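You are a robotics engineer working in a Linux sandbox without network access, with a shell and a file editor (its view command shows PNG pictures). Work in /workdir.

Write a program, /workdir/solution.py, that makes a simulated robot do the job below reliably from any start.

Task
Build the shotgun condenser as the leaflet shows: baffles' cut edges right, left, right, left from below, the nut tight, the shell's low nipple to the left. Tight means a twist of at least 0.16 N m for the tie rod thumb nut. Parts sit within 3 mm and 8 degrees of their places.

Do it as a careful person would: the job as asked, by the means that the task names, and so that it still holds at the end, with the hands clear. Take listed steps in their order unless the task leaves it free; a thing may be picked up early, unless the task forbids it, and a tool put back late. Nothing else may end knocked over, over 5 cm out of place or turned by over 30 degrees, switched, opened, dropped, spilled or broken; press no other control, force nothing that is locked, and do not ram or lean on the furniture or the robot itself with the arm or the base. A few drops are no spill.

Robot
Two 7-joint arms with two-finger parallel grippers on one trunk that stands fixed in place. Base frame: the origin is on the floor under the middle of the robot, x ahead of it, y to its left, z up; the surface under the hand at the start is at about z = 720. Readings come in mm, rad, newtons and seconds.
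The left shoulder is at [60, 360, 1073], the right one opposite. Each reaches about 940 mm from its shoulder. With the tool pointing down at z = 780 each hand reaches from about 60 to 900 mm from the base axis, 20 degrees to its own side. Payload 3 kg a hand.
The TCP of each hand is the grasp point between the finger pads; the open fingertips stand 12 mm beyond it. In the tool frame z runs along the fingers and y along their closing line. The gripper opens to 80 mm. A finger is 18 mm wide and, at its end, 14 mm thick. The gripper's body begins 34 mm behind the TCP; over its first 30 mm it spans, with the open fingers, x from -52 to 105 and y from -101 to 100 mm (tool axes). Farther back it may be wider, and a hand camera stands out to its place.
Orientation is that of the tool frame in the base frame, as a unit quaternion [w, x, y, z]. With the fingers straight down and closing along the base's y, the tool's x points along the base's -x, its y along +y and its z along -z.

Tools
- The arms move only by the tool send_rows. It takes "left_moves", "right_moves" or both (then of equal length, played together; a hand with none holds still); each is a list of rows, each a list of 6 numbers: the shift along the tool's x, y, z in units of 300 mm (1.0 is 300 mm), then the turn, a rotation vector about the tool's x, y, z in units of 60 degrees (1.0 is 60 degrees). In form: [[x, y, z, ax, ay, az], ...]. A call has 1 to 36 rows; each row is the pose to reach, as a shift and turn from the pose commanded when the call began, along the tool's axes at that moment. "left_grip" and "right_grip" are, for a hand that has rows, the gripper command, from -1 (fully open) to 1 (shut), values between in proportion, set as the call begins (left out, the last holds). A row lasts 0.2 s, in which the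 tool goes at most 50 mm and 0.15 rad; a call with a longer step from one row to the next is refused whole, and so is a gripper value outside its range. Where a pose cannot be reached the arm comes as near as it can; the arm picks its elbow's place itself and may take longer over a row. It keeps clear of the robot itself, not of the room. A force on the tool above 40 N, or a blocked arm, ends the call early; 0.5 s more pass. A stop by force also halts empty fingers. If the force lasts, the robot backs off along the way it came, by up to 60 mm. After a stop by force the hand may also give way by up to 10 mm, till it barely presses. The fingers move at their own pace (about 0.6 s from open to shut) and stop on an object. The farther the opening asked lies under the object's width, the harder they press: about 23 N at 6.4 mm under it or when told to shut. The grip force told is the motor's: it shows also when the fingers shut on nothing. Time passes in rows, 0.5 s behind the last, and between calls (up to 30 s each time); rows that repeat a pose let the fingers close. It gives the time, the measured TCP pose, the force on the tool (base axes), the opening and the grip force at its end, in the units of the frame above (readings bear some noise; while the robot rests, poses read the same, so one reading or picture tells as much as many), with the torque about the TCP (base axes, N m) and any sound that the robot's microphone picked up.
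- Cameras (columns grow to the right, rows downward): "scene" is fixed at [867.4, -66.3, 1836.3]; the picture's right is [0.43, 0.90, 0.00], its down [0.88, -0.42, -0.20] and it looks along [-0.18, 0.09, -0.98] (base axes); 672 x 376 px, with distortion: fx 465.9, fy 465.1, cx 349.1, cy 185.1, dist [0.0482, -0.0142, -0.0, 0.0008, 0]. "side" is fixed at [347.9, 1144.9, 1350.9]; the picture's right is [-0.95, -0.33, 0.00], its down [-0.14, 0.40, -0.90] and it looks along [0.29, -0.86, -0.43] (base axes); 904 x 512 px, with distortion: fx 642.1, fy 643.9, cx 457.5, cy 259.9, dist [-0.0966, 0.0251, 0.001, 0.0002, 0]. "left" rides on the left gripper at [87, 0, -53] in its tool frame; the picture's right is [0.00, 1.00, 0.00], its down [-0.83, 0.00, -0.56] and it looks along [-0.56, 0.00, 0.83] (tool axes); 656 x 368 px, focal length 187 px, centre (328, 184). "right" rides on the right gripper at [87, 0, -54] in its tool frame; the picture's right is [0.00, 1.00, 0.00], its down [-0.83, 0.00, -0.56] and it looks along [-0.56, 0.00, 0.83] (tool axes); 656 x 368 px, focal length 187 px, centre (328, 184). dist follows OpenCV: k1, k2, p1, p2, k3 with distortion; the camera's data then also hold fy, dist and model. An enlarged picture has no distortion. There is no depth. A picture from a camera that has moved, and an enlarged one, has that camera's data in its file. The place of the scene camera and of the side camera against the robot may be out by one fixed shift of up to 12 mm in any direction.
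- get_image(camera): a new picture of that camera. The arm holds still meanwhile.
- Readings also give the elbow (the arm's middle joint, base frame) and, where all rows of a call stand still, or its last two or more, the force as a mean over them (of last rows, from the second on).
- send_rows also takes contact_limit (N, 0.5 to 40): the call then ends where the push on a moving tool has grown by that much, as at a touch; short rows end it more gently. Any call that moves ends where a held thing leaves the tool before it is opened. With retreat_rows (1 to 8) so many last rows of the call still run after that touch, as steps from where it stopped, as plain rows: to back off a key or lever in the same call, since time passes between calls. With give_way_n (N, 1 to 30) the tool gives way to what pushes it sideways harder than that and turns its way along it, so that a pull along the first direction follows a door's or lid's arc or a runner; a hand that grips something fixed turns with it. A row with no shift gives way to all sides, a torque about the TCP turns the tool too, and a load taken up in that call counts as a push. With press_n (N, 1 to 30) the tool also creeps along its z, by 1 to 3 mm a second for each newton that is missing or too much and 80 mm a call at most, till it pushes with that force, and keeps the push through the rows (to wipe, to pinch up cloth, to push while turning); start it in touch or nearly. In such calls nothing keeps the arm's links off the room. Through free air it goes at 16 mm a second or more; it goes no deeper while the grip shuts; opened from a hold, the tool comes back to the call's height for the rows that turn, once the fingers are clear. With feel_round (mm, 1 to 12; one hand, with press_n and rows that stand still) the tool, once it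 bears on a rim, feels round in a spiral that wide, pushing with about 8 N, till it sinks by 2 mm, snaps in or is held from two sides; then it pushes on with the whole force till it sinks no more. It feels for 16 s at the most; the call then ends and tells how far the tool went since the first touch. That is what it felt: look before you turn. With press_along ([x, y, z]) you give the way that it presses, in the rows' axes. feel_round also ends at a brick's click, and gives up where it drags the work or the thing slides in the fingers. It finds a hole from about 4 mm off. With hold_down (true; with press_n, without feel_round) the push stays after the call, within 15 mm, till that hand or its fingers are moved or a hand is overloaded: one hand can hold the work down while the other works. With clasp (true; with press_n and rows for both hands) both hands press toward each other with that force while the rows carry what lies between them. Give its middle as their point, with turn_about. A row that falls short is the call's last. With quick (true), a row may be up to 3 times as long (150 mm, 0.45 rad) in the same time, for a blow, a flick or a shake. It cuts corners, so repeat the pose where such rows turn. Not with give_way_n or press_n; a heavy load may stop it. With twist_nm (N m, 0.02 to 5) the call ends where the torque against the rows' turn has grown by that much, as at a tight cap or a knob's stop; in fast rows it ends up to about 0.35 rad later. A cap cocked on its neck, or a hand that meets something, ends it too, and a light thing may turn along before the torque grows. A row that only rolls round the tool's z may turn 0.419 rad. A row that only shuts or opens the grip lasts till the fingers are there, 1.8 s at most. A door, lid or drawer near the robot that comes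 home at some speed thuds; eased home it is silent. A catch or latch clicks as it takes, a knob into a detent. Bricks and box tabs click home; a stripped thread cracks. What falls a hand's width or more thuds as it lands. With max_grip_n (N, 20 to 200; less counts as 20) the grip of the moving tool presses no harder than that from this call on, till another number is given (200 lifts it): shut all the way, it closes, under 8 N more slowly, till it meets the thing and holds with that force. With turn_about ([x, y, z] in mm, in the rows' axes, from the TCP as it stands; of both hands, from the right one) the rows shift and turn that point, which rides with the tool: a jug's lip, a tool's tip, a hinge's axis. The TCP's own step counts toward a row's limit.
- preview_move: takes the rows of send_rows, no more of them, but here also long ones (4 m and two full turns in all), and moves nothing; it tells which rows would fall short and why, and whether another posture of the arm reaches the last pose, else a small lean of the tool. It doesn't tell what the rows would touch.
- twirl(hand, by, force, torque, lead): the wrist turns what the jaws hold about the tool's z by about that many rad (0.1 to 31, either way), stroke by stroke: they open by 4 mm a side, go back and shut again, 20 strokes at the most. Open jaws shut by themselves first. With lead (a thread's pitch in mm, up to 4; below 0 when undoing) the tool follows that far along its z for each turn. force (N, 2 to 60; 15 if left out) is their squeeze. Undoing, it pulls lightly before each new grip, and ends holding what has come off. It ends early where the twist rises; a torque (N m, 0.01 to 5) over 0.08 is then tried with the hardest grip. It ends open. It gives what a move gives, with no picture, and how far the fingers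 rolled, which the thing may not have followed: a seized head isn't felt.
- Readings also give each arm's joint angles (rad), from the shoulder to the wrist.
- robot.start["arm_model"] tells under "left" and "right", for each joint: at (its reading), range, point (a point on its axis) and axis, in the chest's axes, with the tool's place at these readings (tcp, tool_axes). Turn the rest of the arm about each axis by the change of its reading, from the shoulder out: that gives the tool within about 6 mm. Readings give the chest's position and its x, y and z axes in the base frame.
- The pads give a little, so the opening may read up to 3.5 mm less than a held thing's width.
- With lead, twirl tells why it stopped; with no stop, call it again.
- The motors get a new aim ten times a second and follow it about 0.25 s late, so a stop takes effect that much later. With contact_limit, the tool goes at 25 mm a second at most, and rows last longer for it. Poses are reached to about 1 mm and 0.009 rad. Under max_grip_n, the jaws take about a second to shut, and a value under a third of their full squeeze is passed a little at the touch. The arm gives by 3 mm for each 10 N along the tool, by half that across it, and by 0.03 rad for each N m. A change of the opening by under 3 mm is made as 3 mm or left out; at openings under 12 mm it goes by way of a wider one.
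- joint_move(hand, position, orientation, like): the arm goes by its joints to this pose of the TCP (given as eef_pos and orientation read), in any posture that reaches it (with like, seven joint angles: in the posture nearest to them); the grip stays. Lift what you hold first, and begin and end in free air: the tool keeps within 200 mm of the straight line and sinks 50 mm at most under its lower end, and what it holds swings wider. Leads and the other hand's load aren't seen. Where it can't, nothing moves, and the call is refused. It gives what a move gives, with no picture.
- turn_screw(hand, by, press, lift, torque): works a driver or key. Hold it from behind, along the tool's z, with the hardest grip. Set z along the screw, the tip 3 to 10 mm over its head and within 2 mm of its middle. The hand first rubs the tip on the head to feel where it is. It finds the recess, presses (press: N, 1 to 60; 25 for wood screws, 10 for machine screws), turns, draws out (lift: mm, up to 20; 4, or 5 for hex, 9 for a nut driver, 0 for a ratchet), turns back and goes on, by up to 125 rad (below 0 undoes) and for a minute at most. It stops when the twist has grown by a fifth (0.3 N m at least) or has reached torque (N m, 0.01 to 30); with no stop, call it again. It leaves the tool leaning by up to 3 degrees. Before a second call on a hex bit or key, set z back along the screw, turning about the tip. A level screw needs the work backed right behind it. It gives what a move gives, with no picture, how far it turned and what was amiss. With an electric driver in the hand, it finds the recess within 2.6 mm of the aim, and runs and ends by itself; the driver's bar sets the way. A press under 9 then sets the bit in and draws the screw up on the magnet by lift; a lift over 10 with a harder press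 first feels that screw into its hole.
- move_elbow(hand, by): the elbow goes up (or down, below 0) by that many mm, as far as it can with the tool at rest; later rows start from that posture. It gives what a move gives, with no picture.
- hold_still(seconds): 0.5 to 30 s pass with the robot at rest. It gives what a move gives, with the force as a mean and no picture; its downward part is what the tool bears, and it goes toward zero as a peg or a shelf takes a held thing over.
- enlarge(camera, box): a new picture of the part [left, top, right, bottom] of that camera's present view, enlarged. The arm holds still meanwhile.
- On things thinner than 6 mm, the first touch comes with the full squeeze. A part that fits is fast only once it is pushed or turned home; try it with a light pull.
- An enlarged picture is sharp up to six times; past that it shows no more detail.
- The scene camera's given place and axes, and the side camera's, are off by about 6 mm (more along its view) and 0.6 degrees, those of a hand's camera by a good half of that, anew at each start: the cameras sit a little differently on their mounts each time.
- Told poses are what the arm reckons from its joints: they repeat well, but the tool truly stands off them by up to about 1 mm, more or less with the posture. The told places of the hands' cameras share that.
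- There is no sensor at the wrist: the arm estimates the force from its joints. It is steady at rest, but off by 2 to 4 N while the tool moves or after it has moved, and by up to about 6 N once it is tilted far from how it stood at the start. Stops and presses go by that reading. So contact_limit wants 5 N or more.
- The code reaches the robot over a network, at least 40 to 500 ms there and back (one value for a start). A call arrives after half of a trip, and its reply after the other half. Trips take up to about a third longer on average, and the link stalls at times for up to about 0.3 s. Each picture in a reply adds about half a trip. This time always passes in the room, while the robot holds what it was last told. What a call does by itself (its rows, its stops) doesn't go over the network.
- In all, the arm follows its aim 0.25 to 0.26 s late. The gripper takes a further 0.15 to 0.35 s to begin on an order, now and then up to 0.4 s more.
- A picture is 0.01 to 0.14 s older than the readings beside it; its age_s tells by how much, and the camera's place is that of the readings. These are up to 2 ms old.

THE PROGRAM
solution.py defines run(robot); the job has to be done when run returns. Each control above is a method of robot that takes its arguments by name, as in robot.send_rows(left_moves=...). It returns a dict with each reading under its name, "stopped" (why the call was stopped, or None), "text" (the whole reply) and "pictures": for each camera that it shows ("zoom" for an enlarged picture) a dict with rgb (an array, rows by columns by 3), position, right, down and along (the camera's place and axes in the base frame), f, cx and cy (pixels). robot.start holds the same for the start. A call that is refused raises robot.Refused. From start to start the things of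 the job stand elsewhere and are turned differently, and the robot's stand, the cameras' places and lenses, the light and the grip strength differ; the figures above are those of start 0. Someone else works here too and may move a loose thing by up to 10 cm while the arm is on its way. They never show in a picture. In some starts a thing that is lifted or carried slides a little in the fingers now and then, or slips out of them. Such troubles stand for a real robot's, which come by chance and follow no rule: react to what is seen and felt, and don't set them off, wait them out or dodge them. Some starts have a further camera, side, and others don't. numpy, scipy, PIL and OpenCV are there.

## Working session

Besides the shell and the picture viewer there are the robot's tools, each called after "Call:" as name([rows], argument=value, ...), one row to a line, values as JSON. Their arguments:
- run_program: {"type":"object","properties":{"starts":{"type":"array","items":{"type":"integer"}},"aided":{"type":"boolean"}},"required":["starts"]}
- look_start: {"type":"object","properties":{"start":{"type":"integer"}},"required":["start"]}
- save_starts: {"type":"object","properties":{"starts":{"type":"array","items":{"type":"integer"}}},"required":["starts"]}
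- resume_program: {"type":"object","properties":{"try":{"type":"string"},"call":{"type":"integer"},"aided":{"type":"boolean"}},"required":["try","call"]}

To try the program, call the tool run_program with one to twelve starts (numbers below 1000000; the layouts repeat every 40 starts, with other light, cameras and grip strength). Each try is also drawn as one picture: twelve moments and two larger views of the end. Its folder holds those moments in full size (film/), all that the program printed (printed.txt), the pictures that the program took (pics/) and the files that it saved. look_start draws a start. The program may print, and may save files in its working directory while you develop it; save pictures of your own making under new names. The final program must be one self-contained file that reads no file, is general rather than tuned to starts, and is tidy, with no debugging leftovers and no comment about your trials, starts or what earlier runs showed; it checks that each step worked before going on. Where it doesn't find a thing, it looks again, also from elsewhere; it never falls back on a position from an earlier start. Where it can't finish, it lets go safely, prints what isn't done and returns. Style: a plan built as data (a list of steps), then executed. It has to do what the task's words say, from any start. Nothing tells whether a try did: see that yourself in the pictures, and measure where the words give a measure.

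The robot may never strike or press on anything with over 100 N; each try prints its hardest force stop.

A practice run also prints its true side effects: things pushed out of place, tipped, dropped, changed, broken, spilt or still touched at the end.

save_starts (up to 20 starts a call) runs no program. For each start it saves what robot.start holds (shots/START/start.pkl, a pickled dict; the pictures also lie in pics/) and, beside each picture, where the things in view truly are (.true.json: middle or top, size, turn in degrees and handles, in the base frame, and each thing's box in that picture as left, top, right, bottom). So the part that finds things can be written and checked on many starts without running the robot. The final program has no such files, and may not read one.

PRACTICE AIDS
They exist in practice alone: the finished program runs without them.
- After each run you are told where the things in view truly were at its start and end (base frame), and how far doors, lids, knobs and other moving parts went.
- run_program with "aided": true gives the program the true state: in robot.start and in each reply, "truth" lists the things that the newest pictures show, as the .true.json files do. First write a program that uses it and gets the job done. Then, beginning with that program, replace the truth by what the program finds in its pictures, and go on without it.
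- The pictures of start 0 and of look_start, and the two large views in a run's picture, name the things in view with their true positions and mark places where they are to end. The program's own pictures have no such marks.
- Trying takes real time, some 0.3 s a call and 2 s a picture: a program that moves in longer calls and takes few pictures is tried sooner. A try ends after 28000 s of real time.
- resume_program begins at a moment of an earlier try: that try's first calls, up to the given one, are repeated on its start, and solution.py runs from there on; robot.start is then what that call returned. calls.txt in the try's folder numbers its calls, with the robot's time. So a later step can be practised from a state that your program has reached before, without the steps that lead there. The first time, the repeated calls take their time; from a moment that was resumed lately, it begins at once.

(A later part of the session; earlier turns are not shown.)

```bash
cd /workdir && wc -l src/*.py && cat src/10_geometry.py src/20_kit.py
```

```text
  250 src/10_geometry.py
  178 src/20_kit.py
  185 src/30_vision.py
  102 src/35_finding.py
  121 src/40_hand.py
  158 src/50_holds.py
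  169 src/60_bench.py
  201 src/70_work.py
  104 src/80_plan.py
   59 src/base0.py
   49 src/dev_log.py
   28 src/exp_survey.py
 1604 total
"""Builds the shotgun condenser.

The hand cameras are calibrated on the condenser's base. Every part is then found by matching
its edges, taken, measured in the fingers against the base, put on and checked in a picture.
Lengths are in mm, angles in degrees unless a name says otherwise, poses are 4 x 4 matrices.
"""
import functools
import itertools
from dataclasses import dataclass

import cv2
import numpy as np
from scipy.spatial.transform import Rotation

# ---------------------------------------------------------------- poses

X, Y, Z = np.eye(3)
DOWN = np.diag([-1.0, 1.0, -1.0, 1.0])


def shift(x=0.0, y=0.0, z=0.0):
    pose = np.eye(4)
    pose[:3, 3] = x, y, z
    return pose


def turn(axis, degrees):
    pose = np.eye(4)
    pose[:3, :3] = Rotation.from_rotvec(np.multiply(axis, degrees), degrees=True).as_matrix()
    return pose


def inverse(pose):
    return np.linalg.inv(pose)


def apply(pose, points):
    return np.asarray(points, float) @ pose[:3, :3].T + pose[:3, 3]


def unit(vectors):
    return vectors / (np.linalg.norm(vectors, axis=-1, keepdims=True) + 1e-12)


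def rotation_of(pose):
    """The pose's turn as a rotation vector."""
    return Rotation.from_matrix(pose[:3, :3]).as_rotvec(degrees=True)


def twist(vector):
    """The pose of a shift and a rotation vector."""
    return shift(*vector[:3]) @ turn(vector[3:], 1.0)


def about(point, motion):
    """The motion, carried out about a point."""
    return shift(*point) @ motion @ shift(*-np.asarray(point))


def raised(pose, height):
    return shift(z=height) @ pose


def apart(a, b):
    """The distance and the angle between two poses."""
    change = inverse(a) @ b
    return np.linalg.norm(change[:3, 3]), np.degrees(np.arccos(np.clip((change[:3, :3].trace() - 1) / 2, -1, 1)))


def angle_between(a, b):
    return np.degrees(np.arccos(np.clip(unit(a) @ unit(b), -1, 1)))


def bearing(vector):
    return np.degrees(np.arctan2(vector[1], vector[0]))


def wrap(degrees, middle=0.0, period=360.0):
    return (degrees - middle + period / 2) % period - period / 2 + middle


def tool_turn(yaw, pitch=0.0, roll=0.0):
    """Fingers down; a positive pitch points them away from the hand's camera."""
    return turn(Z, yaw) @ turn(X, roll) @ turn(Y, -pitch) @ DOWN


def tool_angles(pose):
    """The yaw, pitch and roll of tool_turn."""
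    return np.degrees([np.arctan2(-pose[0, 1], pose[1, 1]), np.arctan2(-pose[2, 0], -pose[2, 2]),
                       np.arcsin(np.clip(pose[2, 1], -1, 1))])


# ---------------------------------------------------------------- shapes

class Solids:
    """Boxes and cylinders, each given as (pose of its middle, half sizes, is round)."""

    def __init__(self, members):
        self.members = list(members)
        self.poses = np.array([m[0] for m in self.members]).reshape(-1, 4, 4)
        self.halves = np.array([m[1] for m in self.members], float).reshape(-1, 1, 3)
        self.round = np.array([m[2] for m in self.members], bool).reshape(-1, 1)

    def __add__(self, other):
        return Solids(self.members + other.members)

    def at(self, pose):
        return Solids((pose @ p, half, is_round) for p, half, is_round in self.members)

    def near(self, point, distance):
        return Solids(itertools.compress(self.members, self.distances(np.array([point]))[:, 0] < distance))

    def local(self, points):
        return (points[None] - self.poses[:, None, :3, 3]) @ self.poses[:, :3, :3]

    def distances(self, points):
        local = self.local(points)
        over = np.abs(local) - self.halves
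        radial = np.hypot(local[..., 0], local[..., 1]) - self.halves[..., 0]
        over[..., 0] = np.where(self.round, radial, over[..., 0])
        over[..., 1] = np.where(self.round, -1e3, over[..., 1])
        outside = np.linalg.norm(np.maximum(over, 0), axis=-1)
        return outside + np.minimum(over.max(-1), 0)

    def distance(self, points):
        """The least distance of the points from the solids, below zero inside one."""
        return self.distances(points).min(initial=1e3)

    def hide(self, points, eye):
        """Which of the points a solid hides from the eye."""
        start = self.local(points)
        way = self.local(eye[None]) - start + 1e-9
        half = self.halves - 0.25
        ends = np.stack([(-half - start) / way, (half - start) / way])
        enter, leave = ends.min(0).max(-1), ends.max(0).min(-1)
        a = (way[..., :2] ** 2).sum(-1)
        b = (way[..., :2] * start[..., :2]).sum(-1)
        root = np.sqrt(np.maximum(b * b - a * ((start[..., :2] ** 2).sum(-1) - half[..., 0] ** 2), 0))
        enter = np.where(self.round, np.maximum(enter, (-b - root) / a), enter)
        leave = np.where(self.round, np.minimum(leave, (-b + root) / a), leave)
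        return (np.maximum(enter, 0) < np.minimum(leave, 1)).any(0)


class Shape:
    """A rigid thing: its sharp edges, its round walls, its solids and points on its surface."""

    def __init__(self):
        self.edges = np.zeros((0, 2, 3))
        self.walls = []
        self.solids = Solids([])
        self.cloud = np.zeros((0, 3))

    def joined(self, other, pose=np.eye(4)):
        both = Shape()
        both.edges = self.edges
        both.add_edge(apply(pose, other.edges[:, 0]), other.edges[:, 1] @ pose[:3, :3].T)
        both.walls = self.walls + [(apply(pose, a), apply(pose, b), ra, rb) for a, b, ra, rb in other.walls]
        both.solids = self.solids + other.solids.at(pose)
        both.cloud = np.concatenate([self.cloud, apply(pose, other.cloud)])
        return both

    def near(self, point, distance):
        """The solids and surface points about a place."""
        piece = Shape()
        piece.solids = self.solids.near(point, distance)
        piece.cloud = self.cloud[np.linalg.norm(self.cloud - point, axis=1) < distance]
        return piece

    def clearance(self, other, pose):
        """The gap to another shape that stands at the pose."""
        return min(self.solids.distance(apply(pose, other.cloud)),
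                   other.solids.distance(apply(inverse(pose), self.cloud)))

    @staticmethod
    def circle(radius, z, count):
        angles = (np.arange(count) + 0.5) * 2 * np.pi / count
        out = np.stack([np.cos(angles), np.sin(angles), np.zeros(count)], 1)
        return radius * out + z * Z, np.cross(Z, out)

    def add_edge(self, points, tangents):
        self.edges = np.concatenate([self.edges, np.stack([points, tangents], 1)])
        return self

    def ring(self, radius, z, on=np.eye(4)):
        points, tangents = self.circle(radius, z, int(20 + 2 * radius))
        return self.add_edge(apply(on, points), tangents @ on[:3, :3].T)

    def line(self, a, b):
        way = np.subtract(b, a, dtype=float)
        count = int(4 + np.linalg.norm(way) / 6)
        points = np.add(a, np.linspace(0.1, 0.9, count)[:, None] * way)
        return self.add_edge(points, np.tile(unit(way), (count, 1)))

    def keep_edges(self, test):
        self.edges = self.edges[test(self.edges[:, 0])]
        return self

    def barrel(self, z0, z1, r0, r1=None, on=np.eye(4), outlined=True, bevel=0.0):
        """A cylinder, or a cone's frustum, along z; bevelled ends hide nothing."""
        r1 = r0 if r1 is None else r1
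        if outlined:
            self.walls.append((apply(on, z0 * Z), apply(on, z1 * Z), r0, r1))
        count = 1 if r0 == r1 else 5
        heights, radii = np.linspace(z0 + bevel, z1 - bevel, count + 1), np.linspace(r0, r1, count + 1)
        for k in range(count):
            radius, half = radii[k:k + 2].min(), (heights[k + 1] - heights[k]) / 2
            self.solids += Solids([(on @ shift(z=heights[k] + half), (radius, radius, half), True)])
        for t in np.linspace(0, 1, int(2 + (z1 - z0) / 12)):
            radius = r0 + t * (r1 - r0)
            points = self.circle(radius, z0 + t * (z1 - z0), int(6 + 1.2 * radius))[0]
            self.cloud = np.concatenate([self.cloud, apply(on, points)])
        return self

    def box(self, xs, ys, zs, on=np.eye(4), spacing=20.0):
        low, high = np.sort([xs, ys, zs], axis=1).T.astype(float)
        self.solids += Solids([(on @ shift(*(low + high) / 2), (high - low) / 2, False)])
        if spacing:
            steps = [np.linspace(a, b, int(2 + (b - a) / spacing)) for a, b in zip(low, high)]
            grid = np.stack(np.meshgrid(*steps), -1).reshape(-1, 3)
            on_edge = ((grid == low) | (grid == high)).sum(1) >= 2
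            self.cloud = np.concatenate([self.cloud, apply(on, grid[on_edge])])
        return self

    def outline(self, pose, eye, blockers=None):
        """Points and tangents of the edges that show from the eye, well clear of the blockers' own."""
        eye_local = apply(inverse(pose), eye)
        pieces = [self.edges]
        for a, b, ra, rb in self.walls:
            length = np.linalg.norm(b - a)
            axis = (b - a) / length
            height = (eye_local - a) @ axis
            out = eye_local - a - height * axis
            cosine = (ra + (rb - ra) * height / length) / (np.linalg.norm(out) + 1e-9)
            if abs(cosine) > 0.9:
                continue
            t = np.linspace(0.08, 0.92, int(5 + length / 4))[:, None]
            for side in (-1, 1):
                rim = cosine * unit(out) + side * np.sqrt(1 - cosine ** 2) * np.cross(axis, unit(out))
                way = b + rb * rim - a - ra * rim
                pieces.append(np.stack([a + ra * rim + t * way, np.tile(unit(way), (len(t), 1))], 1))
        edges = np.concatenate(pieces)
        edges = edges[~self.solids.hide(edges[:, 0], eye_local)]
        points, tangents = apply(pose, edges[:, 0]), edges[:, 1] @ pose[:3, :3].T
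        if blockers is not None:
            aside = 0.8 * unit(np.cross(Z, eye - points))
            shown = ~(blockers.hide(points + aside, eye) | blockers.hide(points - aside, eye))
            points, tangents = points[shown], tangents[shown]
        return points, tangents


# ---------------------------------------------------------------- the kit
# A part's origin is the middle of its underside as built. The station's origin is where the
# tie rod's axis meets the mat's top.

HOLES = [(11, 11), (11, -11), (-11, -11), (-11, 11)]
TABLE_Z, PLATE_Z, SEAT_Z, PLUG_Z, ROD_TIP_Z = -12.0, 16.0, 36.0, 48.0, 151.5
TUBE_LENGTH, SHELL_LENGTH, SPACER_HEIGHT, BAFFLE_THICKNESS, SHEET_THICKNESS = 103.0, 103.1, 15.0, 2.5, 6.0
CUT_Y = 13.5
MAT_X, MAT_Y = (-170, 126), (-417, 417)
TUBE_PEGS = [(80, y) for y in (180, 240, 300, 360)]
BAFFLE_PINS = [(0, y) for y in (135, 215, 295, 375)]
SPACER_PEGS = [(-80, y) for y in (165, 215, 265, 315, 365)]
SHEET_PIN, NUT_PEG, SHELL_DISC = (-60, -190), (-60, -290), (65, -220)
PIN_SEAT_Z = 12.0


def base_shape():
    shape = Shape().box((-60, 60), (-90, 90), (0, PLATE_Z))
    corners = [(-59.3, -89.3), (59.3, -89.3), (59.3, 89.3), (-59.3, 89.3)]
    for a, b in zip(corners, corners[1:] + corners[:1]):
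        shape.line((*a, PLATE_Z), (*b, PLATE_Z))
    for z0, z1, radius in ((PLATE_Z, 22, 42), (22, SEAT_Z, 28.5), (SEAT_Z, PLUG_Z, 25)):
        shape.barrel(z0, z1, radius).ring(radius, z0).ring(radius, z1)
    for hole in HOLES:
        shape.ring(7.45, PLUG_Z, shift(*hole))
    return shape.barrel(PLUG_Z, ROD_TIP_Z, 2.42)


def tube_shape():
    shape = Shape().barrel(0, TUBE_LENGTH, 6.35, bevel=1.5)
    return shape.ring(5.85, 0).ring(5.85, TUBE_LENGTH).ring(5.35, TUBE_LENGTH)


def spacer_shape():
    shape = Shape().barrel(0, SPACER_HEIGHT, 7.2)
    for z in (0, SPACER_HEIGHT):
        shape.ring(7.2, z).ring(3.85, z)
    return shape


def baffle_shape():
    top = BAFFLE_THICKNESS
    shape = Shape().barrel(0, top, 24.85, outlined=False).ring(24.85, 0).ring(24.85, top).ring(3.55, top)
    for hole in HOLES:
        shape.ring(7.27, top, shift(*hole))
    shape.keep_edges(lambda points: points[:, 1] < CUT_Y - 0.5)
    shape.cloud = shape.cloud[shape.cloud[:, 1] < CUT_Y]
    return shape.line((-4.2, CUT_Y, top), (4.2, CUT_Y, top))


def sheet_shape():
    top = SHEET_THICKNESS
    shape = Shape().barrel(0, top, 24.85, outlined=False).ring(24.85, 0).ring(24.85, top).ring(3.9, top)
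    for hole in HOLES:
        shape.ring(7.65, top, shift(*hole))
    return shape


def nut_shape():
    shape = Shape().barrel(0, 5, 7.5, outlined=False).barrel(5, 14.2, 11.7).barrel(13, 15, 10.7, outlined=False)
    return shape.ring(7.5, 0).ring(2.9, 0).ring(11.7, 5.1).ring(10.72, 15).ring(2.9, 15)


def shell_shape(nipples=True):
    """The low nipple points along +y."""
    shape = Shape().barrel(0, SHELL_LENGTH, 27, bevel=0.3).ring(26.85, 0).ring(26.85, SHELL_LENGTH)
    for z, side in ((29.8, 1), (SHELL_LENGTH - 29.8, -1)) if nipples else ():
        on = shift(z=z) @ turn(X, -90 * side)
        shape.barrel(28, 45.3, 6.35, on=on).barrel(45.3, 52.3, 7.25, 5.65, on=on)
        shape.ring(7.25, 45.3, on).ring(5.65, 52.3, on)
    return shape


def cone_shape():
    shape = Shape().barrel(0, 17.9, 28.5).barrel(17.9, 48, 25.8, 11.3).barrel(48, 68.1, 11.3)
    return shape.ring(28.5, 0).ring(28.5, 17.9).ring(11.3, 48).ring(11.3, 68.1).ring(10.07, 68.1)


def fixtures_shape():
    """The table, the mat with its pegs, and the room that the leaflet's easel may take."""
    shape = Shape().box((-800, 800), (-1200, 1200), (TABLE_Z - 60, TABLE_Z), spacing=None)
    shape.box(MAT_X, MAT_Y, (TABLE_Z - 60, 0), spacing=None)
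    posts = ([(p, 5.2, 25) for p in TUBE_PEGS] + [(p, 2.6, 8) for p in SPACER_PEGS]
             + [(p, 9, PIN_SEAT_Z) for p in BAFFLE_PINS + [SHEET_PIN]]
             + [(p, 2.6, 19) for p in BAFFLE_PINS + [SHEET_PIN]] + [(NUT_PEG, 2.2, 5), (SHELL_DISC, 23, 6)])
    for place, radius, height in posts:
        shape.barrel(0, height, radius, on=shift(*place))
    return shape.box((0, 30), (70, 700), (0, 300), on=shift(165, 0, TABLE_Z) @ turn(Y, 30), spacing=None)


@functools.lru_cache(maxsize=None)
def finger_shape(opening):
    """The fingers in the tool's frame."""
    shape = Shape()
    for side in (-1, 1):
        inner = side * opening / 2
        shape.box((-9, 9), (inner, inner + side * 14), (-7, 12), spacing=6)
        shape.box((-10, 10), (inner + side * 6, inner + side * 21), (-16, -7), spacing=10)
        shape.box((-11, 11), (inner + side * 3, inner + side * 27), (-34, -16), spacing=10)
    return shape


def palm_shape():
    """The gripper's body, its camera and the wrist in the tool's frame, with some room to spare."""
    return (Shape().box((-25, 25), (-105, 105), (-105, -31)).box((-59, 35), (-27, 27), (-105, -48))
            .box((22, 117), (-23, 23), (-120, -52)).box((-65, 65), (-65, 65), (-270, -105), spacing=60))


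BASE, PALM = base_shape(), palm_shape()
GROUND = BASE.joined(fixtures_shape())


@dataclass(eq=False)
class Kind:
    """A kind of part: how it looks, how it can lie and how it can be held."""
    name: str
    shape: Shape
    height: float
    width: float                    # between the fingers
    grip_height: float              # where on its axis the pads take it
    attitudes: dict                 # for each tilt in which it can rest, the yaws that look different
    tolerance: float                # the step in which it is searched for
    homes: tuple = ()               # its poses on the kit's pegs
    period: int = 0                 # the turn about its axis that leaves it the same; 0 for any
    flip: np.ndarray = None         # the axis of a half turn that leaves it the same
    spins: tuple = tuple(range(0, 360, 15))     # the tool's yaws at which it can be held
    plain: Shape = None             # its shape without the features on its side

    @property
    def middle(self):
        return self.height / 2 * Z

    def rests(self, tilts):
        """Its poses on a level top, with its middle over the origin."""
        poses = [turn(Z, yaw) @ turn(Y, tilt) @ shift(*-self.middle) for tilt in tilts for yaw in self.attitudes[tilt]]
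        return [raised(pose, -apply(pose, self.shape.cloud)[:, 2].min()) for pose in poses]


TUBE = Kind("tube", tube_shape(), TUBE_LENGTH, 12.7, 97, {0: [0], 90: range(0, 180, 6)}, 2.0, flip=X,
            homes=tuple(shift(*peg) for peg in TUBE_PEGS))
SPACER = Kind("spacer", spacer_shape(), SPACER_HEIGHT, 14.4, 10, {0: [0], 90: range(0, 180, 15)}, 1.2, flip=X)
BAFFLE = Kind("baffle", baffle_shape(), BAFFLE_THICKNESS, 49.7, 1, {0: range(0, 360, 15)}, 1.5, period=360, flip=Y,
              homes=tuple(shift(*pin, PIN_SEAT_Z) @ turn(Z, 180 * k) for k, pin in enumerate(BAFFLE_PINS)),
              spins=(75, 90, 105, 255, 270, 285))
SHEET = Kind("tube sheet", sheet_shape(), SHEET_THICKNESS, 49.7, 4, {0: range(0, 90, 15)}, 1.5, period=90, flip=X,
             homes=(shift(*SHEET_PIN, PIN_SEAT_Z),))
NUT = Kind("thumb nut", nut_shape(), 15.0, 23.0, 10, {0: [0], 180: [0], 90: range(0, 360, 20)}, 1.2)
SHELL = Kind("shell", shell_shape(), SHELL_LENGTH, 54.4, 95, {0: [0], 90: range(0, 180, 6)}, 2.0, period=360, flip=X,
             plain=shell_shape(nipples=False))
CONE = Kind("cone", cone_shape(), 68.0, 22.6, 60, {0: [0], 16: range(0, 360, 45), 109: range(0, 360, 15)}, 2.0)


@dataclass(eq=False)
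class Part:
    kind: Kind
    pose: np.ndarray

    @property
    def middle(self):
        return apply(self.pose, self.kind.middle)

    @property
    def cloud(self):
        return apply(self.pose, self.kind.shape.cloud)

    @property
    def tilt(self):
        return angle_between(self.pose[:3, 2], Z)

    def poses(self):
        """Its pose, and the same turned over where that makes no difference."""
        if self.kind.flip is None:
            return [self.pose]
        return [self.pose, self.pose @ about(self.kind.middle, turn(self.kind.flip, 180))]


def with_parts(shape, parts):
    return functools.reduce(lambda whole, part: whole.joined(part.kind.shape, part.pose), parts, shape)
```

```bash
cd /workdir && cat src/30_vision.py src/35_finding.py
```

```text
# ---------------------------------------------------------------- matching shapes to pictures

def told_pose(picture):
    """The camera's pose as the picture gives it."""
    u, _, vt = np.linalg.svd(np.array([picture["right"], picture["down"], picture["along"]], float).T)
    pose = shift(*picture["position"])
    pose[:3, :3] = u @ vt
    return pose


def pieced(tiles):
    """One picture of tiles that lie one above the other, their exposures evened out."""
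    even = [tiles[0].astype(np.float32)]
    for tile in tiles[1:]:
        even.append(tile * np.median((even[-1][-2:].mean(0) + 1) / (tile[:2].mean(0) + 1), axis=0))
    whole = np.concatenate(even)
    return whole * np.mean(tiles) / whole.mean()


class View:
    """A picture and its camera in the station's frame; mount corrects the camera's told pose."""

    def __init__(self, picture, station, mount, blockers=None):
        self.told = inverse(station) @ told_pose(picture)
        self.camera = self.told @ mount
        self.focal = picture["f"]
        self.centre = np.array([picture["cx"], picture["cy"]], float)
        self.image = cv2.GaussianBlur(picture["rgb"].astype(np.float32), (0, 0), 0.8)
        self.size = np.array(self.image.shape[1::-1])
        self.blockers = blockers
        self.fields = {}

    @property
    def eye(self):
        return self.camera[:3, 3]

    def local(self, points):
        return (np.asarray(points, float) - self.eye) @ self.camera[:3, :3]

    def project(self, points):
        local = self.local(points)
        return self.centre + self.focal * local[..., :2] / np.maximum(local[..., 2:], 1.0)

    def pixels_per_mm(self, point):
        return self.focal / max(self.local(point)[2], 20.0)

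    def shows(self, pixels, margin=2):
        return ((pixels > margin) & (pixels < self.size - 1 - margin)).all(-1)

    def outline(self, shape, pose, blocked=True):
        """The shape's unhidden edge points, their pixels, and the edge's normals there."""
        points, tangents = shape.outline(pose, self.eye, self.blockers if blocked else None)
        pixels = self.project(points)
        along = unit(self.project(points + 0.1 * tangents) - pixels)
        return points, pixels, along[:, ::-1] * (1, -1)

    def edge_field(self, scale):
        """Edge strength (0 to 1) and doubled edge angle as a complex picture, shrunk by scale."""
        if scale not in self.fields:
            image = cv2.resize(self.image, None, fx=1 / scale, fy=1 / scale, interpolation=cv2.INTER_AREA)
            if scale > 1:
                image = cv2.GaussianBlur(image, (0, 0), 0.6)
            slope = (cv2.Sobel(image, -1, 1, 0) + 1j * cv2.Sobel(image, -1, 0, 1)) / 8
            doubled = (slope * slope).sum(-1) / ((np.abs(slope) ** 2).sum(-1) + 16.0)
            self.fields[scale] = np.pad(doubled, 1).astype(np.complex64)
        return self.fields[scale]

    def agreement(self, shape, pose, offsets, tolerance, most_points):
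        """How well the picture's edges follow the outline, for each offset of the pose."""
        points, _, normals = self.outline(shape, pose, blocked=np.ptp(offsets) < 40)
        if len(points) < 8:
            return np.zeros(len(offsets))
        chosen = np.linspace(0, len(points) - 1, min(len(points), most_points)).astype(int)
        scale = int(np.clip(round(tolerance * self.pixels_per_mm(points.mean(0))), 1, 16))
        edge_field = self.edge_field(scale)
        local = (self.local(points[chosen])[None] + (offsets @ self.camera[:3, :3])[:, None]).astype(np.float32)
        zoom = np.float32(self.focal / scale) / np.maximum(local[..., 2], 1)
        origin = ((self.centre + 0.5) / scale + 1).astype(np.float32)
        columns = np.clip(local[..., 0] * zoom + origin[0], 0, edge_field.shape[1] - 1).astype(np.int32)
        rows = np.clip(local[..., 1] * zoom + origin[1], 0, edge_field.shape[0] - 1).astype(np.int32)
        expected = (normals[chosen, 0] - 1j * normals[chosen, 1]) ** 2
        return (edge_field[rows, columns] * expected.astype(np.complex64)).real.mean(1)

    def nearest_edges(self, pixels, normals, reach):
        """The signed distance along each normal to the likeliest edge, and a weight for it."""
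        steps = np.arange(-reach - 1, reach + 1.01, 0.5)
        line = pixels[:, None] + normals[:, None] * steps[:, None]
        along = (normals[:, ::-1] * (1, -1))[:, None]
        colours = sum(cv2.remap(self.image, (line + k * along).astype(np.float32), None, cv2.INTER_LINEAR,
                                borderMode=cv2.BORDER_REPLICATE) for k in (-1, 0, 1)) / 3
        slope = np.linalg.norm(colours[:, 2:] - colours[:, :-2], axis=2)
        before, here, after, steps = slope[:, :-2], slope[:, 1:-1], slope[:, 2:], steps[2:-2]
        merit = ((here >= after) & (here > before)) * np.minimum(here, 15) * np.exp(-(steps / reach) ** 2)
        best = np.arange(len(pixels)), merit.argmax(1)
        bend = np.minimum(before[best] - 2 * here[best] + after[best], -1e-6)
        distance = steps[best[1]] + np.clip(0.25 * (before[best] - after[best]) / bend, -0.5, 0.5)
        return distance, np.clip((here[best] - 1.5) / 5, 0, 1) * (merit[best] > 0)

    def constraints(self, shape, pose, reach_mm):
        """Edge points, how their pixels move across the edge per mm, their misses and weights."""
        points, pixels, normals = self.outline(shape, pose)
        shown = self.shows(pixels)
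        if not shown.any():
            return np.zeros((0, 3)), np.zeros((0, 3)), np.zeros(0), np.zeros(0), np.zeros(0)
        points, pixels, normals = points[shown], pixels[shown], normals[shown]
        reach = float(np.clip(round(reach_mm * self.pixels_per_mm(points.mean(0))), 2, 24))
        misses, weights = self.nearest_edges(pixels, normals, reach)
        depthwise = -((pixels - self.centre) * normals).sum(1, keepdims=True)
        slopes = np.hstack([self.focal * normals, depthwise]) / self.local(points)[:, 2:]
        return points, slopes @ self.camera[:3, :3].T, misses, weights, np.full(len(points), reach)


def motion_rows(points, slopes, pose):
    """How the edge pixels move with a twist in the pose's own axes."""
    axes = pose[:3, :3]
    return np.hstack([slopes @ axes, np.radians(np.cross(points - pose[:3, 3], slopes) @ axes)])


def robust_step(rows, misses, weights, reaches, spread, so_far):
    """The change that best explains the misses, held back by the prior's spread."""
    prior = 1 / np.maximum(spread, 1e-4) ** 2
    step = np.zeros(len(prior))
    for _ in range(6):
        trust = weights / (1 + (3 * (misses - rows @ step) / reaches) ** 2) ** 2
        step = np.linalg.solve((rows.T * trust) @ rows + np.diag(prior), (rows.T * trust) @ misses - prior * so_far)
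    return step


def quality(views, shape, pose):
    """The share of the outline that the pictures bear out, from about 0 to 1."""
    return float(np.mean([v.agreement(shape, pose, np.zeros((1, 3)), 0.25, 999)[0] for v in views]))


def refine(views, shape, pose, spread, pivot=None, reach=2.0):
    """Fits the pose to the edges; spread is its doubt as a twist about the pivot's axes."""
    pivot = pose if pivot is None else pivot
    relative, total = inverse(pivot) @ pose, np.zeros(6)
    for reach_mm in np.geomspace(reach, 0.35, 7):
        found = [v.constraints(shape, pivot @ relative, reach_mm) for v in views]
        points, slopes, *rest = map(np.concatenate, zip(*found))
        step = robust_step(motion_rows(points, slopes, pivot), *rest, np.array(spread, float), total)
        pivot, total = pivot @ twist(step), total + step
    return pivot @ relative


def search(views, shape, poses, offsets, tolerance, count=1, most_points=70):
    """The best matches among the poses, each tried at all offsets, as (score, pose)."""
    matches = []
    for pose in poses:
        scores = sum(v.agreement(shape, pose, offsets, tolerance, most_points) for v in views) / len(views)
        for _ in range(count):
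            best = scores.argmax()
            matches.append((float(scores[best]), shift(*offsets[best]) @ pose))
            scores[np.linalg.norm(offsets - offsets[best], axis=1) < 5 * tolerance] = -1
    return sorted(matches, key=lambda match: -match[0])


def grid(step, x=0.0, y=0.0, z=0.0):
    """Offsets within the given distances from zero."""
    axes = [step * np.arange(-int(size / step), int(size / step) + 1) for size in (x, y, z)]
    return np.stack(np.meshgrid(*axes), -1).reshape(-1, 3)


def calibrate(views, pose):
    """The base's pose and the camera's mount that together fit views from several sides."""
    spread = np.array([20, 20, 20, 0.1, 0.1, 5, 4, 4, 4, 0.5, 0.5, 0.5])
    mount, total = np.eye(4), np.zeros(12)
    seen = [search([v], BASE, [pose], grid(1.0, 14, 14), 1.0, most_points=200)[0][1] for v in views]
    for stage, reach_mm in enumerate((0, 0, 2.5, 2.0, 1.5, 1.0, 0.7, 0.5, 0.4, 0.4)):
        blocks = []
        for view, rough in zip(views, seen):
            points, slopes, misses, weights, reaches = view.constraints(BASE, pose, reach_mm)
            if stage < 2:
                view_shift = view.told @ inverse(view.camera) @ (pose[:3, 3].tolist() + [1])
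                misses = slopes @ (view.camera[:3, :3] @ view.told[:3, :3].T @ (rough[:3, 3] - view_shift[:3]))
                weights, reaches = np.full(len(points), 0.005), np.full(len(points), 60.0)
            rows = np.hstack([motion_rows(points, slopes, pose), -motion_rows(points, slopes, view.camera)])
            blocks.append((rows, misses, weights, reaches))
        step = robust_step(*map(np.concatenate, zip(*blocks)), spread, total)
        pose, mount, total = pose @ twist(step[:6]), mount @ twist(step[6:]), total + step
        for view in views:
            view.camera = view.told @ mount
    return pose, mount


# ---------------------------------------------------------------- finding parts

LEVELS = (TABLE_Z, 0.0, 6.0, PIN_SEAT_Z, PLATE_Z)


def shown_share(view, part, shape):
    shown, whole = (len(view.outline(shape, part.pose, blocked)[0]) for blocked in (True, False))
    return shown / whole


def evidence(view, part, shape):
    """The match of a part, marked down where much of it is hidden."""
    return quality([view], shape, part.pose) * min(1.0, 2 * shown_share(view, part, shape))


def best_of(view, parts, shape):
    return max(((evidence(view, part, shape), part) for part in parts), key=lambda match: match[0])


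def borne(view, part):
    """The part, slid along the line of sight onto each top that can bear it."""
    sight = part.middle - view.eye
    for level in LEVELS:
        moved = Part(part.kind, shift(*sight * (level - part.cloud[:, 2].min()) / sight[2]) @ part.pose)
        gap = GROUND.solids.distance(moved.cloud)
        if gap > -4 and min(gap, GROUND.solids.distance(moved.pose[None, :3, 3])) < 1.5:
            yield moved


def spun(view, part, span=180):
    """The part, turned about its axis to where its side features match best."""
    if part.kind.plain is None:
        return part
    spins = [part.pose @ turn(Z, angle) for angle in range(-span, span, 4)]
    pose = search([view], part.kind.shape, spins, np.zeros((1, 3)), 1.2, most_points=999)[0][1]
    return Part(part.kind, refine([view], part.kind.shape, pose, (0, 0, 0, 0, 0, 5)))


def settled(view, rough):
    """The best fit near a rough pose, as (evidence, part): on a level top or else in any attitude."""
    kind, shape = rough.kind, rough.kind.plain or rough.kind.shape

    def fit(part, spread):
        return Part(kind, refine([view], shape, part.pose, spread, shift(*part.middle), 1.5 * kind.tolerance))

    def centred(part):
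        offsets = grid(kind.tolerance / 2, 3 * kind.tolerance, 3 * kind.tolerance)
        return Part(kind, search([view], shape, [part.pose], offsets, kind.tolerance / 2)[0][1])

    starts = list(borne(view, centred(rough))) or [rough]
    score, level = best_of(view, [fit(part, (3, 3, 0.3, 0, 0, 8)) for part in starts], shape)
    free = fit(fit(level, (3, 3, 3, 8, 8, 8)), (3, 3, 3, 8, 8, 8))
    free_score = evidence(view, free, shape)
    leaning = free_score > score + 0.15 and abs(GROUND.solids.distance(free.cloud)) < 2.5
    return (free_score, free) if leaning else (score, level)


def pieces(middle, half, largest):
    """The middles of equal pieces of an area, and their half size."""
    counts = np.ceil(np.divide(half, largest)).astype(int)
    size = np.divide(half, counts)
    return [middle + (2 * np.array(k) + 1) * size - half for k in np.ndindex(*counts)], size


def leads(view, kind, middle, half, tilts):
    """Rough matches of a kind of part in an area, as (score, part)."""
    places, size = pieces(middle, half, 50)
    poses = [shift(*place) @ rest for rest in kind.rests(tilts) for place in places]
    offsets = grid(kind.tolerance, *size + kind.tolerance)
    matches = search([view], kind.plain or kind.shape, poses, offsets, kind.tolerance, count=4)
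    distinct = []
    for score, pose in matches[:200]:
        part = Part(kind, pose)
        if score > 0.2 and all(np.linalg.norm(part.middle - other.middle) > 6 for other in distinct):
            distinct.append(part)
    shape = kind.plain or kind.shape
    distinct = [part for part in distinct if shown_share(view, part, shape) > 0.4]
    return [settled(view, part) for part in distinct[:8]]


def extent(view, shape, pose):
    """A weight for a match, small for a flat part seen edge on, which fits any straight line."""
    pixels = view.outline(shape, pose, blocked=False)[1]
    cells = np.floor(pixels[view.shows(pixels)] / (3 * view.pixels_per_mm(pose[:3, 3])))
    return np.sqrt(len(np.unique(cells, axis=0)))


def in_fingers(view, part, tool):
    """The best fit of a held part, as (quality, part); it may have slid or tipped between the pads."""
    kind, shape = part.kind, part.kind.plain or part.kind.shape
    pivot = tool.copy()
    pivot[:3, 3] = apply(part.pose, kind.grip_height * Z)
    tips = np.arange(-60, 60.1, np.clip(150 / kind.height, 1.5, 3))
    poses = [pivot @ turn(Y, tip) @ inverse(pivot) @ part.pose for tip in tips]
    matches = search([view], shape, poses, grid(1.0, 10, 0, 14) @ tool[:3, :3].T, 1.0, most_points=120)
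    slid = sorted(matches, key=lambda match: -match[0] * extent(view, shape, match[1]))[:3]
    kept, free = (0.5, 0.5, 0.5, 0.4, 0.4, 1.5), (4, 1, 4, 0.7, 8, 4)
    trials = [(1.0, part.pose, kept), (0.96, part.pose, free)] + [(0.87, pose, free) for _, pose in slid]
    fits = [(odds, refine([view], shape, pose, spread, pivot)) for odds, pose, spread in trials]
    note("fits", *[f"{quality([view], shape, f):.2f}/{extent(view, shape, f):.0f}{show(inverse(pivot) @ f @ inverse(part.pose) @ pivot)}" for _, f in fits[:3]])  #dev
    best = max(fits, key=lambda fit: fit[0] * quality([view], shape, fit[1]) * extent(view, shape, fit[1]))[1]
    return quality([view], shape, best), Part(kind, best)
```

```bash
cd /workdir && cat src/40_hand.py src/50_holds.py
```

```text
# ---------------------------------------------------------------- the hands

SHOULDERS = {"left": (60, 360, 1073), "right": (60, -360, 1073)}
EASIEST_YAW = {"left": -45, "right": 45}
WRIST_REACH, WRIST_BACK, WRIST_OFFSET, WRIST_YAW_RANGE = 719.0, 207.0, 88.0, 150.0
TABLE_HEIGHT, FULL_OPENING = 720.0, 80.0


class Mishap(Exception):
    """Something did not go as planned; the step is to be tried again."""


class Hand:
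    """An arm with its gripper and camera. Its poses are given in the station's frame."""

    def __init__(self, robot, side):
        self.robot, self.side = robot, side
        self.mount, self.calibrated, self.unreached = np.eye(4), False, []
        self.set_station(shift(z=TABLE_HEIGHT - TABLE_Z))
        self.read(robot.start)
        self.aim = self.measured
        self.lens = robot.start["pictures"][side]
        self.camera_in_tool = inverse(self.measured) @ told_pose(self.lens)

    def read(self, reply):
        w, *xyz = reply[f"{self.side}_orientation"]
        self.measured = shift(*reply[f"{self.side}_eef_pos"])
        self.measured[:3, :3] = Rotation.from_quat([*xyz, w]).as_matrix()
        self.gap = reply[f"{self.side}_finger_gap"]
        self.reply = reply

    def follow(self, reply, aim=None):
        """Takes in a reply; the aim is kept only where the arm has got there."""
        self.read(reply)
        arrived = aim is not None and not reply["stopped"] and np.less(apart(aim, self.measured), (1.8, 1.0)).all()
        self.aim = aim if arrived else self.measured

    @property
    def pose(self):
        return inverse(self.station) @ self.aim

    @property
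    def fingers(self):
        return finger_shape(round(self.gap)).solids.at(self.pose)

    def set_station(self, station):
        self.station, self.shoulder = station, apply(inverse(station), SHOULDERS[self.side])

    def heading(self, position):
        return bearing(position - self.shoulder)

    def yaw_strain(self, pose):
        return wrap(tool_angles(pose)[0] - self.heading(pose[:3, 3]) - EASIEST_YAW[self.side])

    def coordinates(self, pose):
        """Position, yaw, pitch and roll, with the yaw counted within the wrist's range."""
        angles = tool_angles(pose)
        angles[0] = wrap(angles[0], self.heading(pose[:3, 3]) + EASIEST_YAW[self.side])
        return np.r_[pose[:3, 3], angles]

    def reach_left(self, pose):
        """How much farther the arm could stretch at this pose."""
        flange = apply(pose, -WRIST_BACK * Z) - self.shoulder
        along = flange @ pose[:3, 2]
        return WRIST_REACH - np.hypot(along, np.linalg.norm(flange - along * pose[:3, 2]) - WRIST_OFFSET)

    def reaches(self, pose):
        return (self.reach_left(pose) > 3 and abs(self.yaw_strain(pose)) < WRIST_YAW_RANGE
                and not any(np.less(apart(pose, other), (150, 20)).all() for other in self.unreached))

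    def path(self, poses, step, step_angle=7.3):
        """Poses in small steps from the present one through the given ones."""
        corners, steps = [self.coordinates(p) for p in (self.pose, *poses)], []
        for a, b in zip(corners, corners[1:]):
            count = max(np.linalg.norm(b[:3] - a[:3]) / step, np.linalg.norm(b[3:] - a[3:]) / step_angle)
            steps += list(np.linspace(a, b, int(count + 0.9999) + 1)[1:])
        return [shift(*c[:3]) @ tool_turn(*c[3:]) for c in steps or corners[-1:]]

    def rows(self, poses):
        changes = [inverse(self.pose) @ pose for pose in poses]
        return [np.r_[change[:3, 3] / 300, rotation_of(change) / 60].tolist() for change in changes]

    def move(self, *poses, step=45.0, opening=None, feel=None):
        """Goes through the poses. With feel, a touch of that many N ends the move and is reported."""
        options = {} if feel is None else {"contact_limit": feel}
        if opening is not None:
            options[f"{self.side}_grip"] = 1 - 2 * opening / FULL_OPENING
        ahead = self.path(poses, step)
        while ahead:
            rows = list(itertools.takewhile(lambda row: np.linalg.norm(row[3:]) < 2.6, self.rows(ahead[:36])))
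            reply = self.robot.send_rows(**{f"{self.side}_moves": rows}, **options)
            self.follow(reply, self.station @ ahead[len(rows) - 1])
            ahead = ahead[len(rows):]
            if reply["stopped"]:
                if feel is None or "left the tool" in reply["stopped"]:
                    raise Mishap(reply["stopped"])
                return True
        if feel is None and np.greater(apart(self.pose, poses[-1]), (5, 3)).any():
            self.unreached.append(poses[-1])
            raise Mishap("the arm fell short")
        return False

    def grip(self, opening):
        self.move(self.pose, opening=opening)

    def look(self, points, blockers, tiles=1):
        """A picture that just shows the points, pieced together from so many enlargements at the most."""
        size = np.array(self.lens["rgb"].shape[1::-1], float)
        local = apply(inverse(self.pose @ self.camera_in_tool @ self.mount), points)
        pixels = (self.lens["cx"], self.lens["cy"]) + self.lens["f"] * local[:, :2] / np.maximum(local[:, 2:], 20)
        low, high = np.clip([pixels.min(0) - 2, pixels.max(0) + 2], 0, size)
        tile = size * np.clip(max((high - low) / size / (1, tiles)), 1 / 6, 0.99)
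        count = int(np.clip(np.ceil((high - low)[1] / tile[1] - 0.01), 1, size[1] // tile[1]))
        whole = tile * (1, count)
        corner = np.clip((low + high - whole) / 2, 0, size - whole)
        boxes = [np.r_[corner + tile * (0, k), corner + tile * (1, k + 1)].tolist() for k in range(count)]
        pictures = [self.robot.enlarge(camera=self.side, box=box)["pictures"]["zoom"] for box in boxes]
        self.tiles = pictures  #dev
        picture = dict(pictures[-1], cy=pictures[0]["cy"], rgb=pieced([p["rgb"] for p in pictures]))
        self.aim = told_pose(picture) @ inverse(self.camera_in_tool)
        return View(picture, self.station, self.mount, blockers + self.fingers)
# ---------------------------------------------------------------- choosing how to hold a part

PITCHES = (0, 8, -8, 16, -16, 26, -26, 36, -36, 45, -45, 55, -55, -70)
STYLES = [(abs(pitch) + 1.5 * abs(side) + cost, (pitch, side, bite)) for pitch in PITCHES
          for side in (0, 3, -3, 5.5, -5.5) for bite, cost in ((4, 0), (7, 4), (9.5, 14))] + [(40, (0, 0, 11.9))]
HEADROOM, RELEASE_GAP = 14.0, 6.0


@dataclass(eq=False)
class Target:
    """A place for a part; the heights are those of its underside."""
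    seat: np.ndarray
    entry: float                    # where it first meets something
    releases: tuple                 # where it may be let go, the best first; below the seat, on a touch
    steepest: float = 90.0          # the most that the tool may be pitched
    yaws: tuple = tuple(range(0, 360, 15))
    slack: float = 3.0              # how far above its place of release it may come to a stop
    final: bool = True

    def at(self, height, spin):
        return raised(self.seat, height - self.seat[2, 3]) @ turn(Z, spin)


@dataclass(eq=False)
class Drop:
    target: Target
    pose: np.ndarray                # the part's pose as it is let go
    hold: np.ndarray                # the hold for which it was chosen

    @property
    def tool(self):
        return self.pose @ self.hold


@dataclass(eq=False)
class Carry:
    hand: Hand
    part: Part
    hold: np.ndarray                # the tool's pose in the part's frame
    opening: float
    drop: Drop

    @property
    def pick(self):
        return self.part.pose @ self.hold


@functools.lru_cache(maxsize=None)
def hand_shape(opening):
    return finger_shape(opening).joined(PALM)


@functools.lru_cache(maxsize=None)
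def hold_pose(height, pitch, side, bite):
    """The tool's pose when its pads take a part's axis at that height."""
    return shift(z=height) @ tool_turn(0, pitch) @ shift(-side, 0, -bite)


def overhead(tool, top, kind=None, hold=None):
    """The tool's pose raised till the hand and what it holds pass over the given top."""
    lowest = apply(tool, hand_shape(40).cloud)[:, 2].min()
    if kind is not None:
        lowest = min(lowest, apply(tool @ inverse(hold), kind.shape.cloud)[:, 2].min())
    return raised(tool, max(0.0, top + HEADROOM - lowest))


def cheapest(options, work_out, bound=np.inf):
    """The best of (cost, option) pairs, where work_out gives an option's further cost and its result."""
    best = None
    for cost, option in sorted(options, key=lambda pair: pair[0]):
        if cost >= bound:
            break
        further, result = work_out(option)
        if cost + further < bound:
            bound, best = cost + further, result
    return (np.inf, None) if best is None else (bound, best)


def crowding(room, tool, opening):
    """A cost for how near the hand comes to other things on its way down to a pose."""
    gap = 3.0
    if room.solids.distance(apply(tool, hand_shape(round(opening)).cloud[::7])) < 0.8:
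        return np.inf
    for height in (0, 12, 40):
        gap = min(gap, room.clearance(hand_shape(round(opening)), raised(tool, height)))
        if gap < 0.8:
            return np.inf
    return 10 * (3 - gap)


def turning(hand, tool):
    return abs(wrap(tool_angles(tool)[0] - hand.heading(tool[:3, 3]))) / 25


class Chooser:
    """Chooses holds with which a hand can take a part of one kind and bring it to one of the targets."""

    def __init__(self, hand, kind, targets, room, top):
        self.hand, self.kind, self.targets, self.top = hand, kind, targets, top
        self.rooms = {target: room.near(target.at(target.releases[0], 0)[:3, 3], 300) for target in targets}
        self.known_drops = {}

    def reaches(self, tool, hold):
        return self.hand.reaches(tool) and self.hand.reaches(overhead(tool, self.top, self.kind, hold))

    def drop(self, hold):
        """The best way of letting go with this hold, as (cost, drop)."""
        options = []
        for target in self.targets:
            if angle_between(hold[:3, 2], -Z) > target.steepest:
                continue
            keyed = self.kind.period and target.final
            spins = range(0, 360, self.kind.period) if keyed else np.subtract(target.yaws, tool_angles(hold)[0])
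            for (rank, height), spin in itertools.product(enumerate(target.releases), spins):
                drop = Drop(target, target.at(height, spin), hold)
                if self.reaches(drop.tool, hold):
                    options.append((6 * rank + turning(self.hand, drop.tool), drop))

        def work_out(drop):
            room, eye = self.rooms[drop.target], (drop.tool @ self.hand.camera_in_tool)[:3, 3]
            hidden = room.solids.hide(apply(drop.pose, self.kind.shape.cloud[::3]), eye).mean()
            return crowding(room, drop.tool, self.kind.width + RELEASE_GAP) + 25 * hidden, drop

        return cheapest(options, work_out)

    def picks(self, part):
        """The holds that the hand can reach on the part as it lies, with their costs."""
        for pose in part.poses():
            level = bearing(pose[2, :2]) if np.hypot(*pose[2, :2]) > 0.1 and len(self.kind.spins) > 6 else 0.0
            for spin in np.add(self.kind.spins, level):
                spun_pose = pose @ turn(Z, spin)
                if abs(spun_pose[2, 1]) > 0.3:
                    continue
                for cost, style in STYLES:
                    tool = spun_pose @ hold_pose(self.kind.grip_height, *style)
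                    if tool[2, 2] < -0.6 and self.hand.reaches(tool):
                        lean = angle_between(tool[:3, 2], -Z) / 4 + 30 * abs(spun_pose[2, 1])
                        yield cost + lean + turning(self.hand, tool), (pose, spin, style)

    def carry(self, part, room, bound=np.inf):
        """The best way of taking the part from among the room's other things, as (cost, carry)."""
        room = room.near(part.middle, 300)

        def work_out(option):
            pose, spin, style = option
            hold = turn(Z, spin) @ hold_pose(self.kind.grip_height, *style)
            key = style, round(spin % self.kind.period, 1) if self.kind.period and self.targets[0].final else 0
            if key not in self.known_drops:
                self.known_drops[key] = self.drop(hold)
            drop_cost, drop = self.known_drops[key]
            if drop is None or not self.reaches(pose @ hold, hold):
                return np.inf, None
            gaps = [(0, self.kind.width + 12), (6, self.kind.width + 6)]
            cost, opening = cheapest(gaps, lambda gap: (crowding(room, pose @ hold, gap), gap))
            drop = Drop(drop.target, drop.tool @ inverse(hold), hold)
            return drop_cost + cost, Carry(self.hand, Part(self.kind, pose), hold, opening, drop)

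        return cheapest(self.picks(part), work_out, bound)
```

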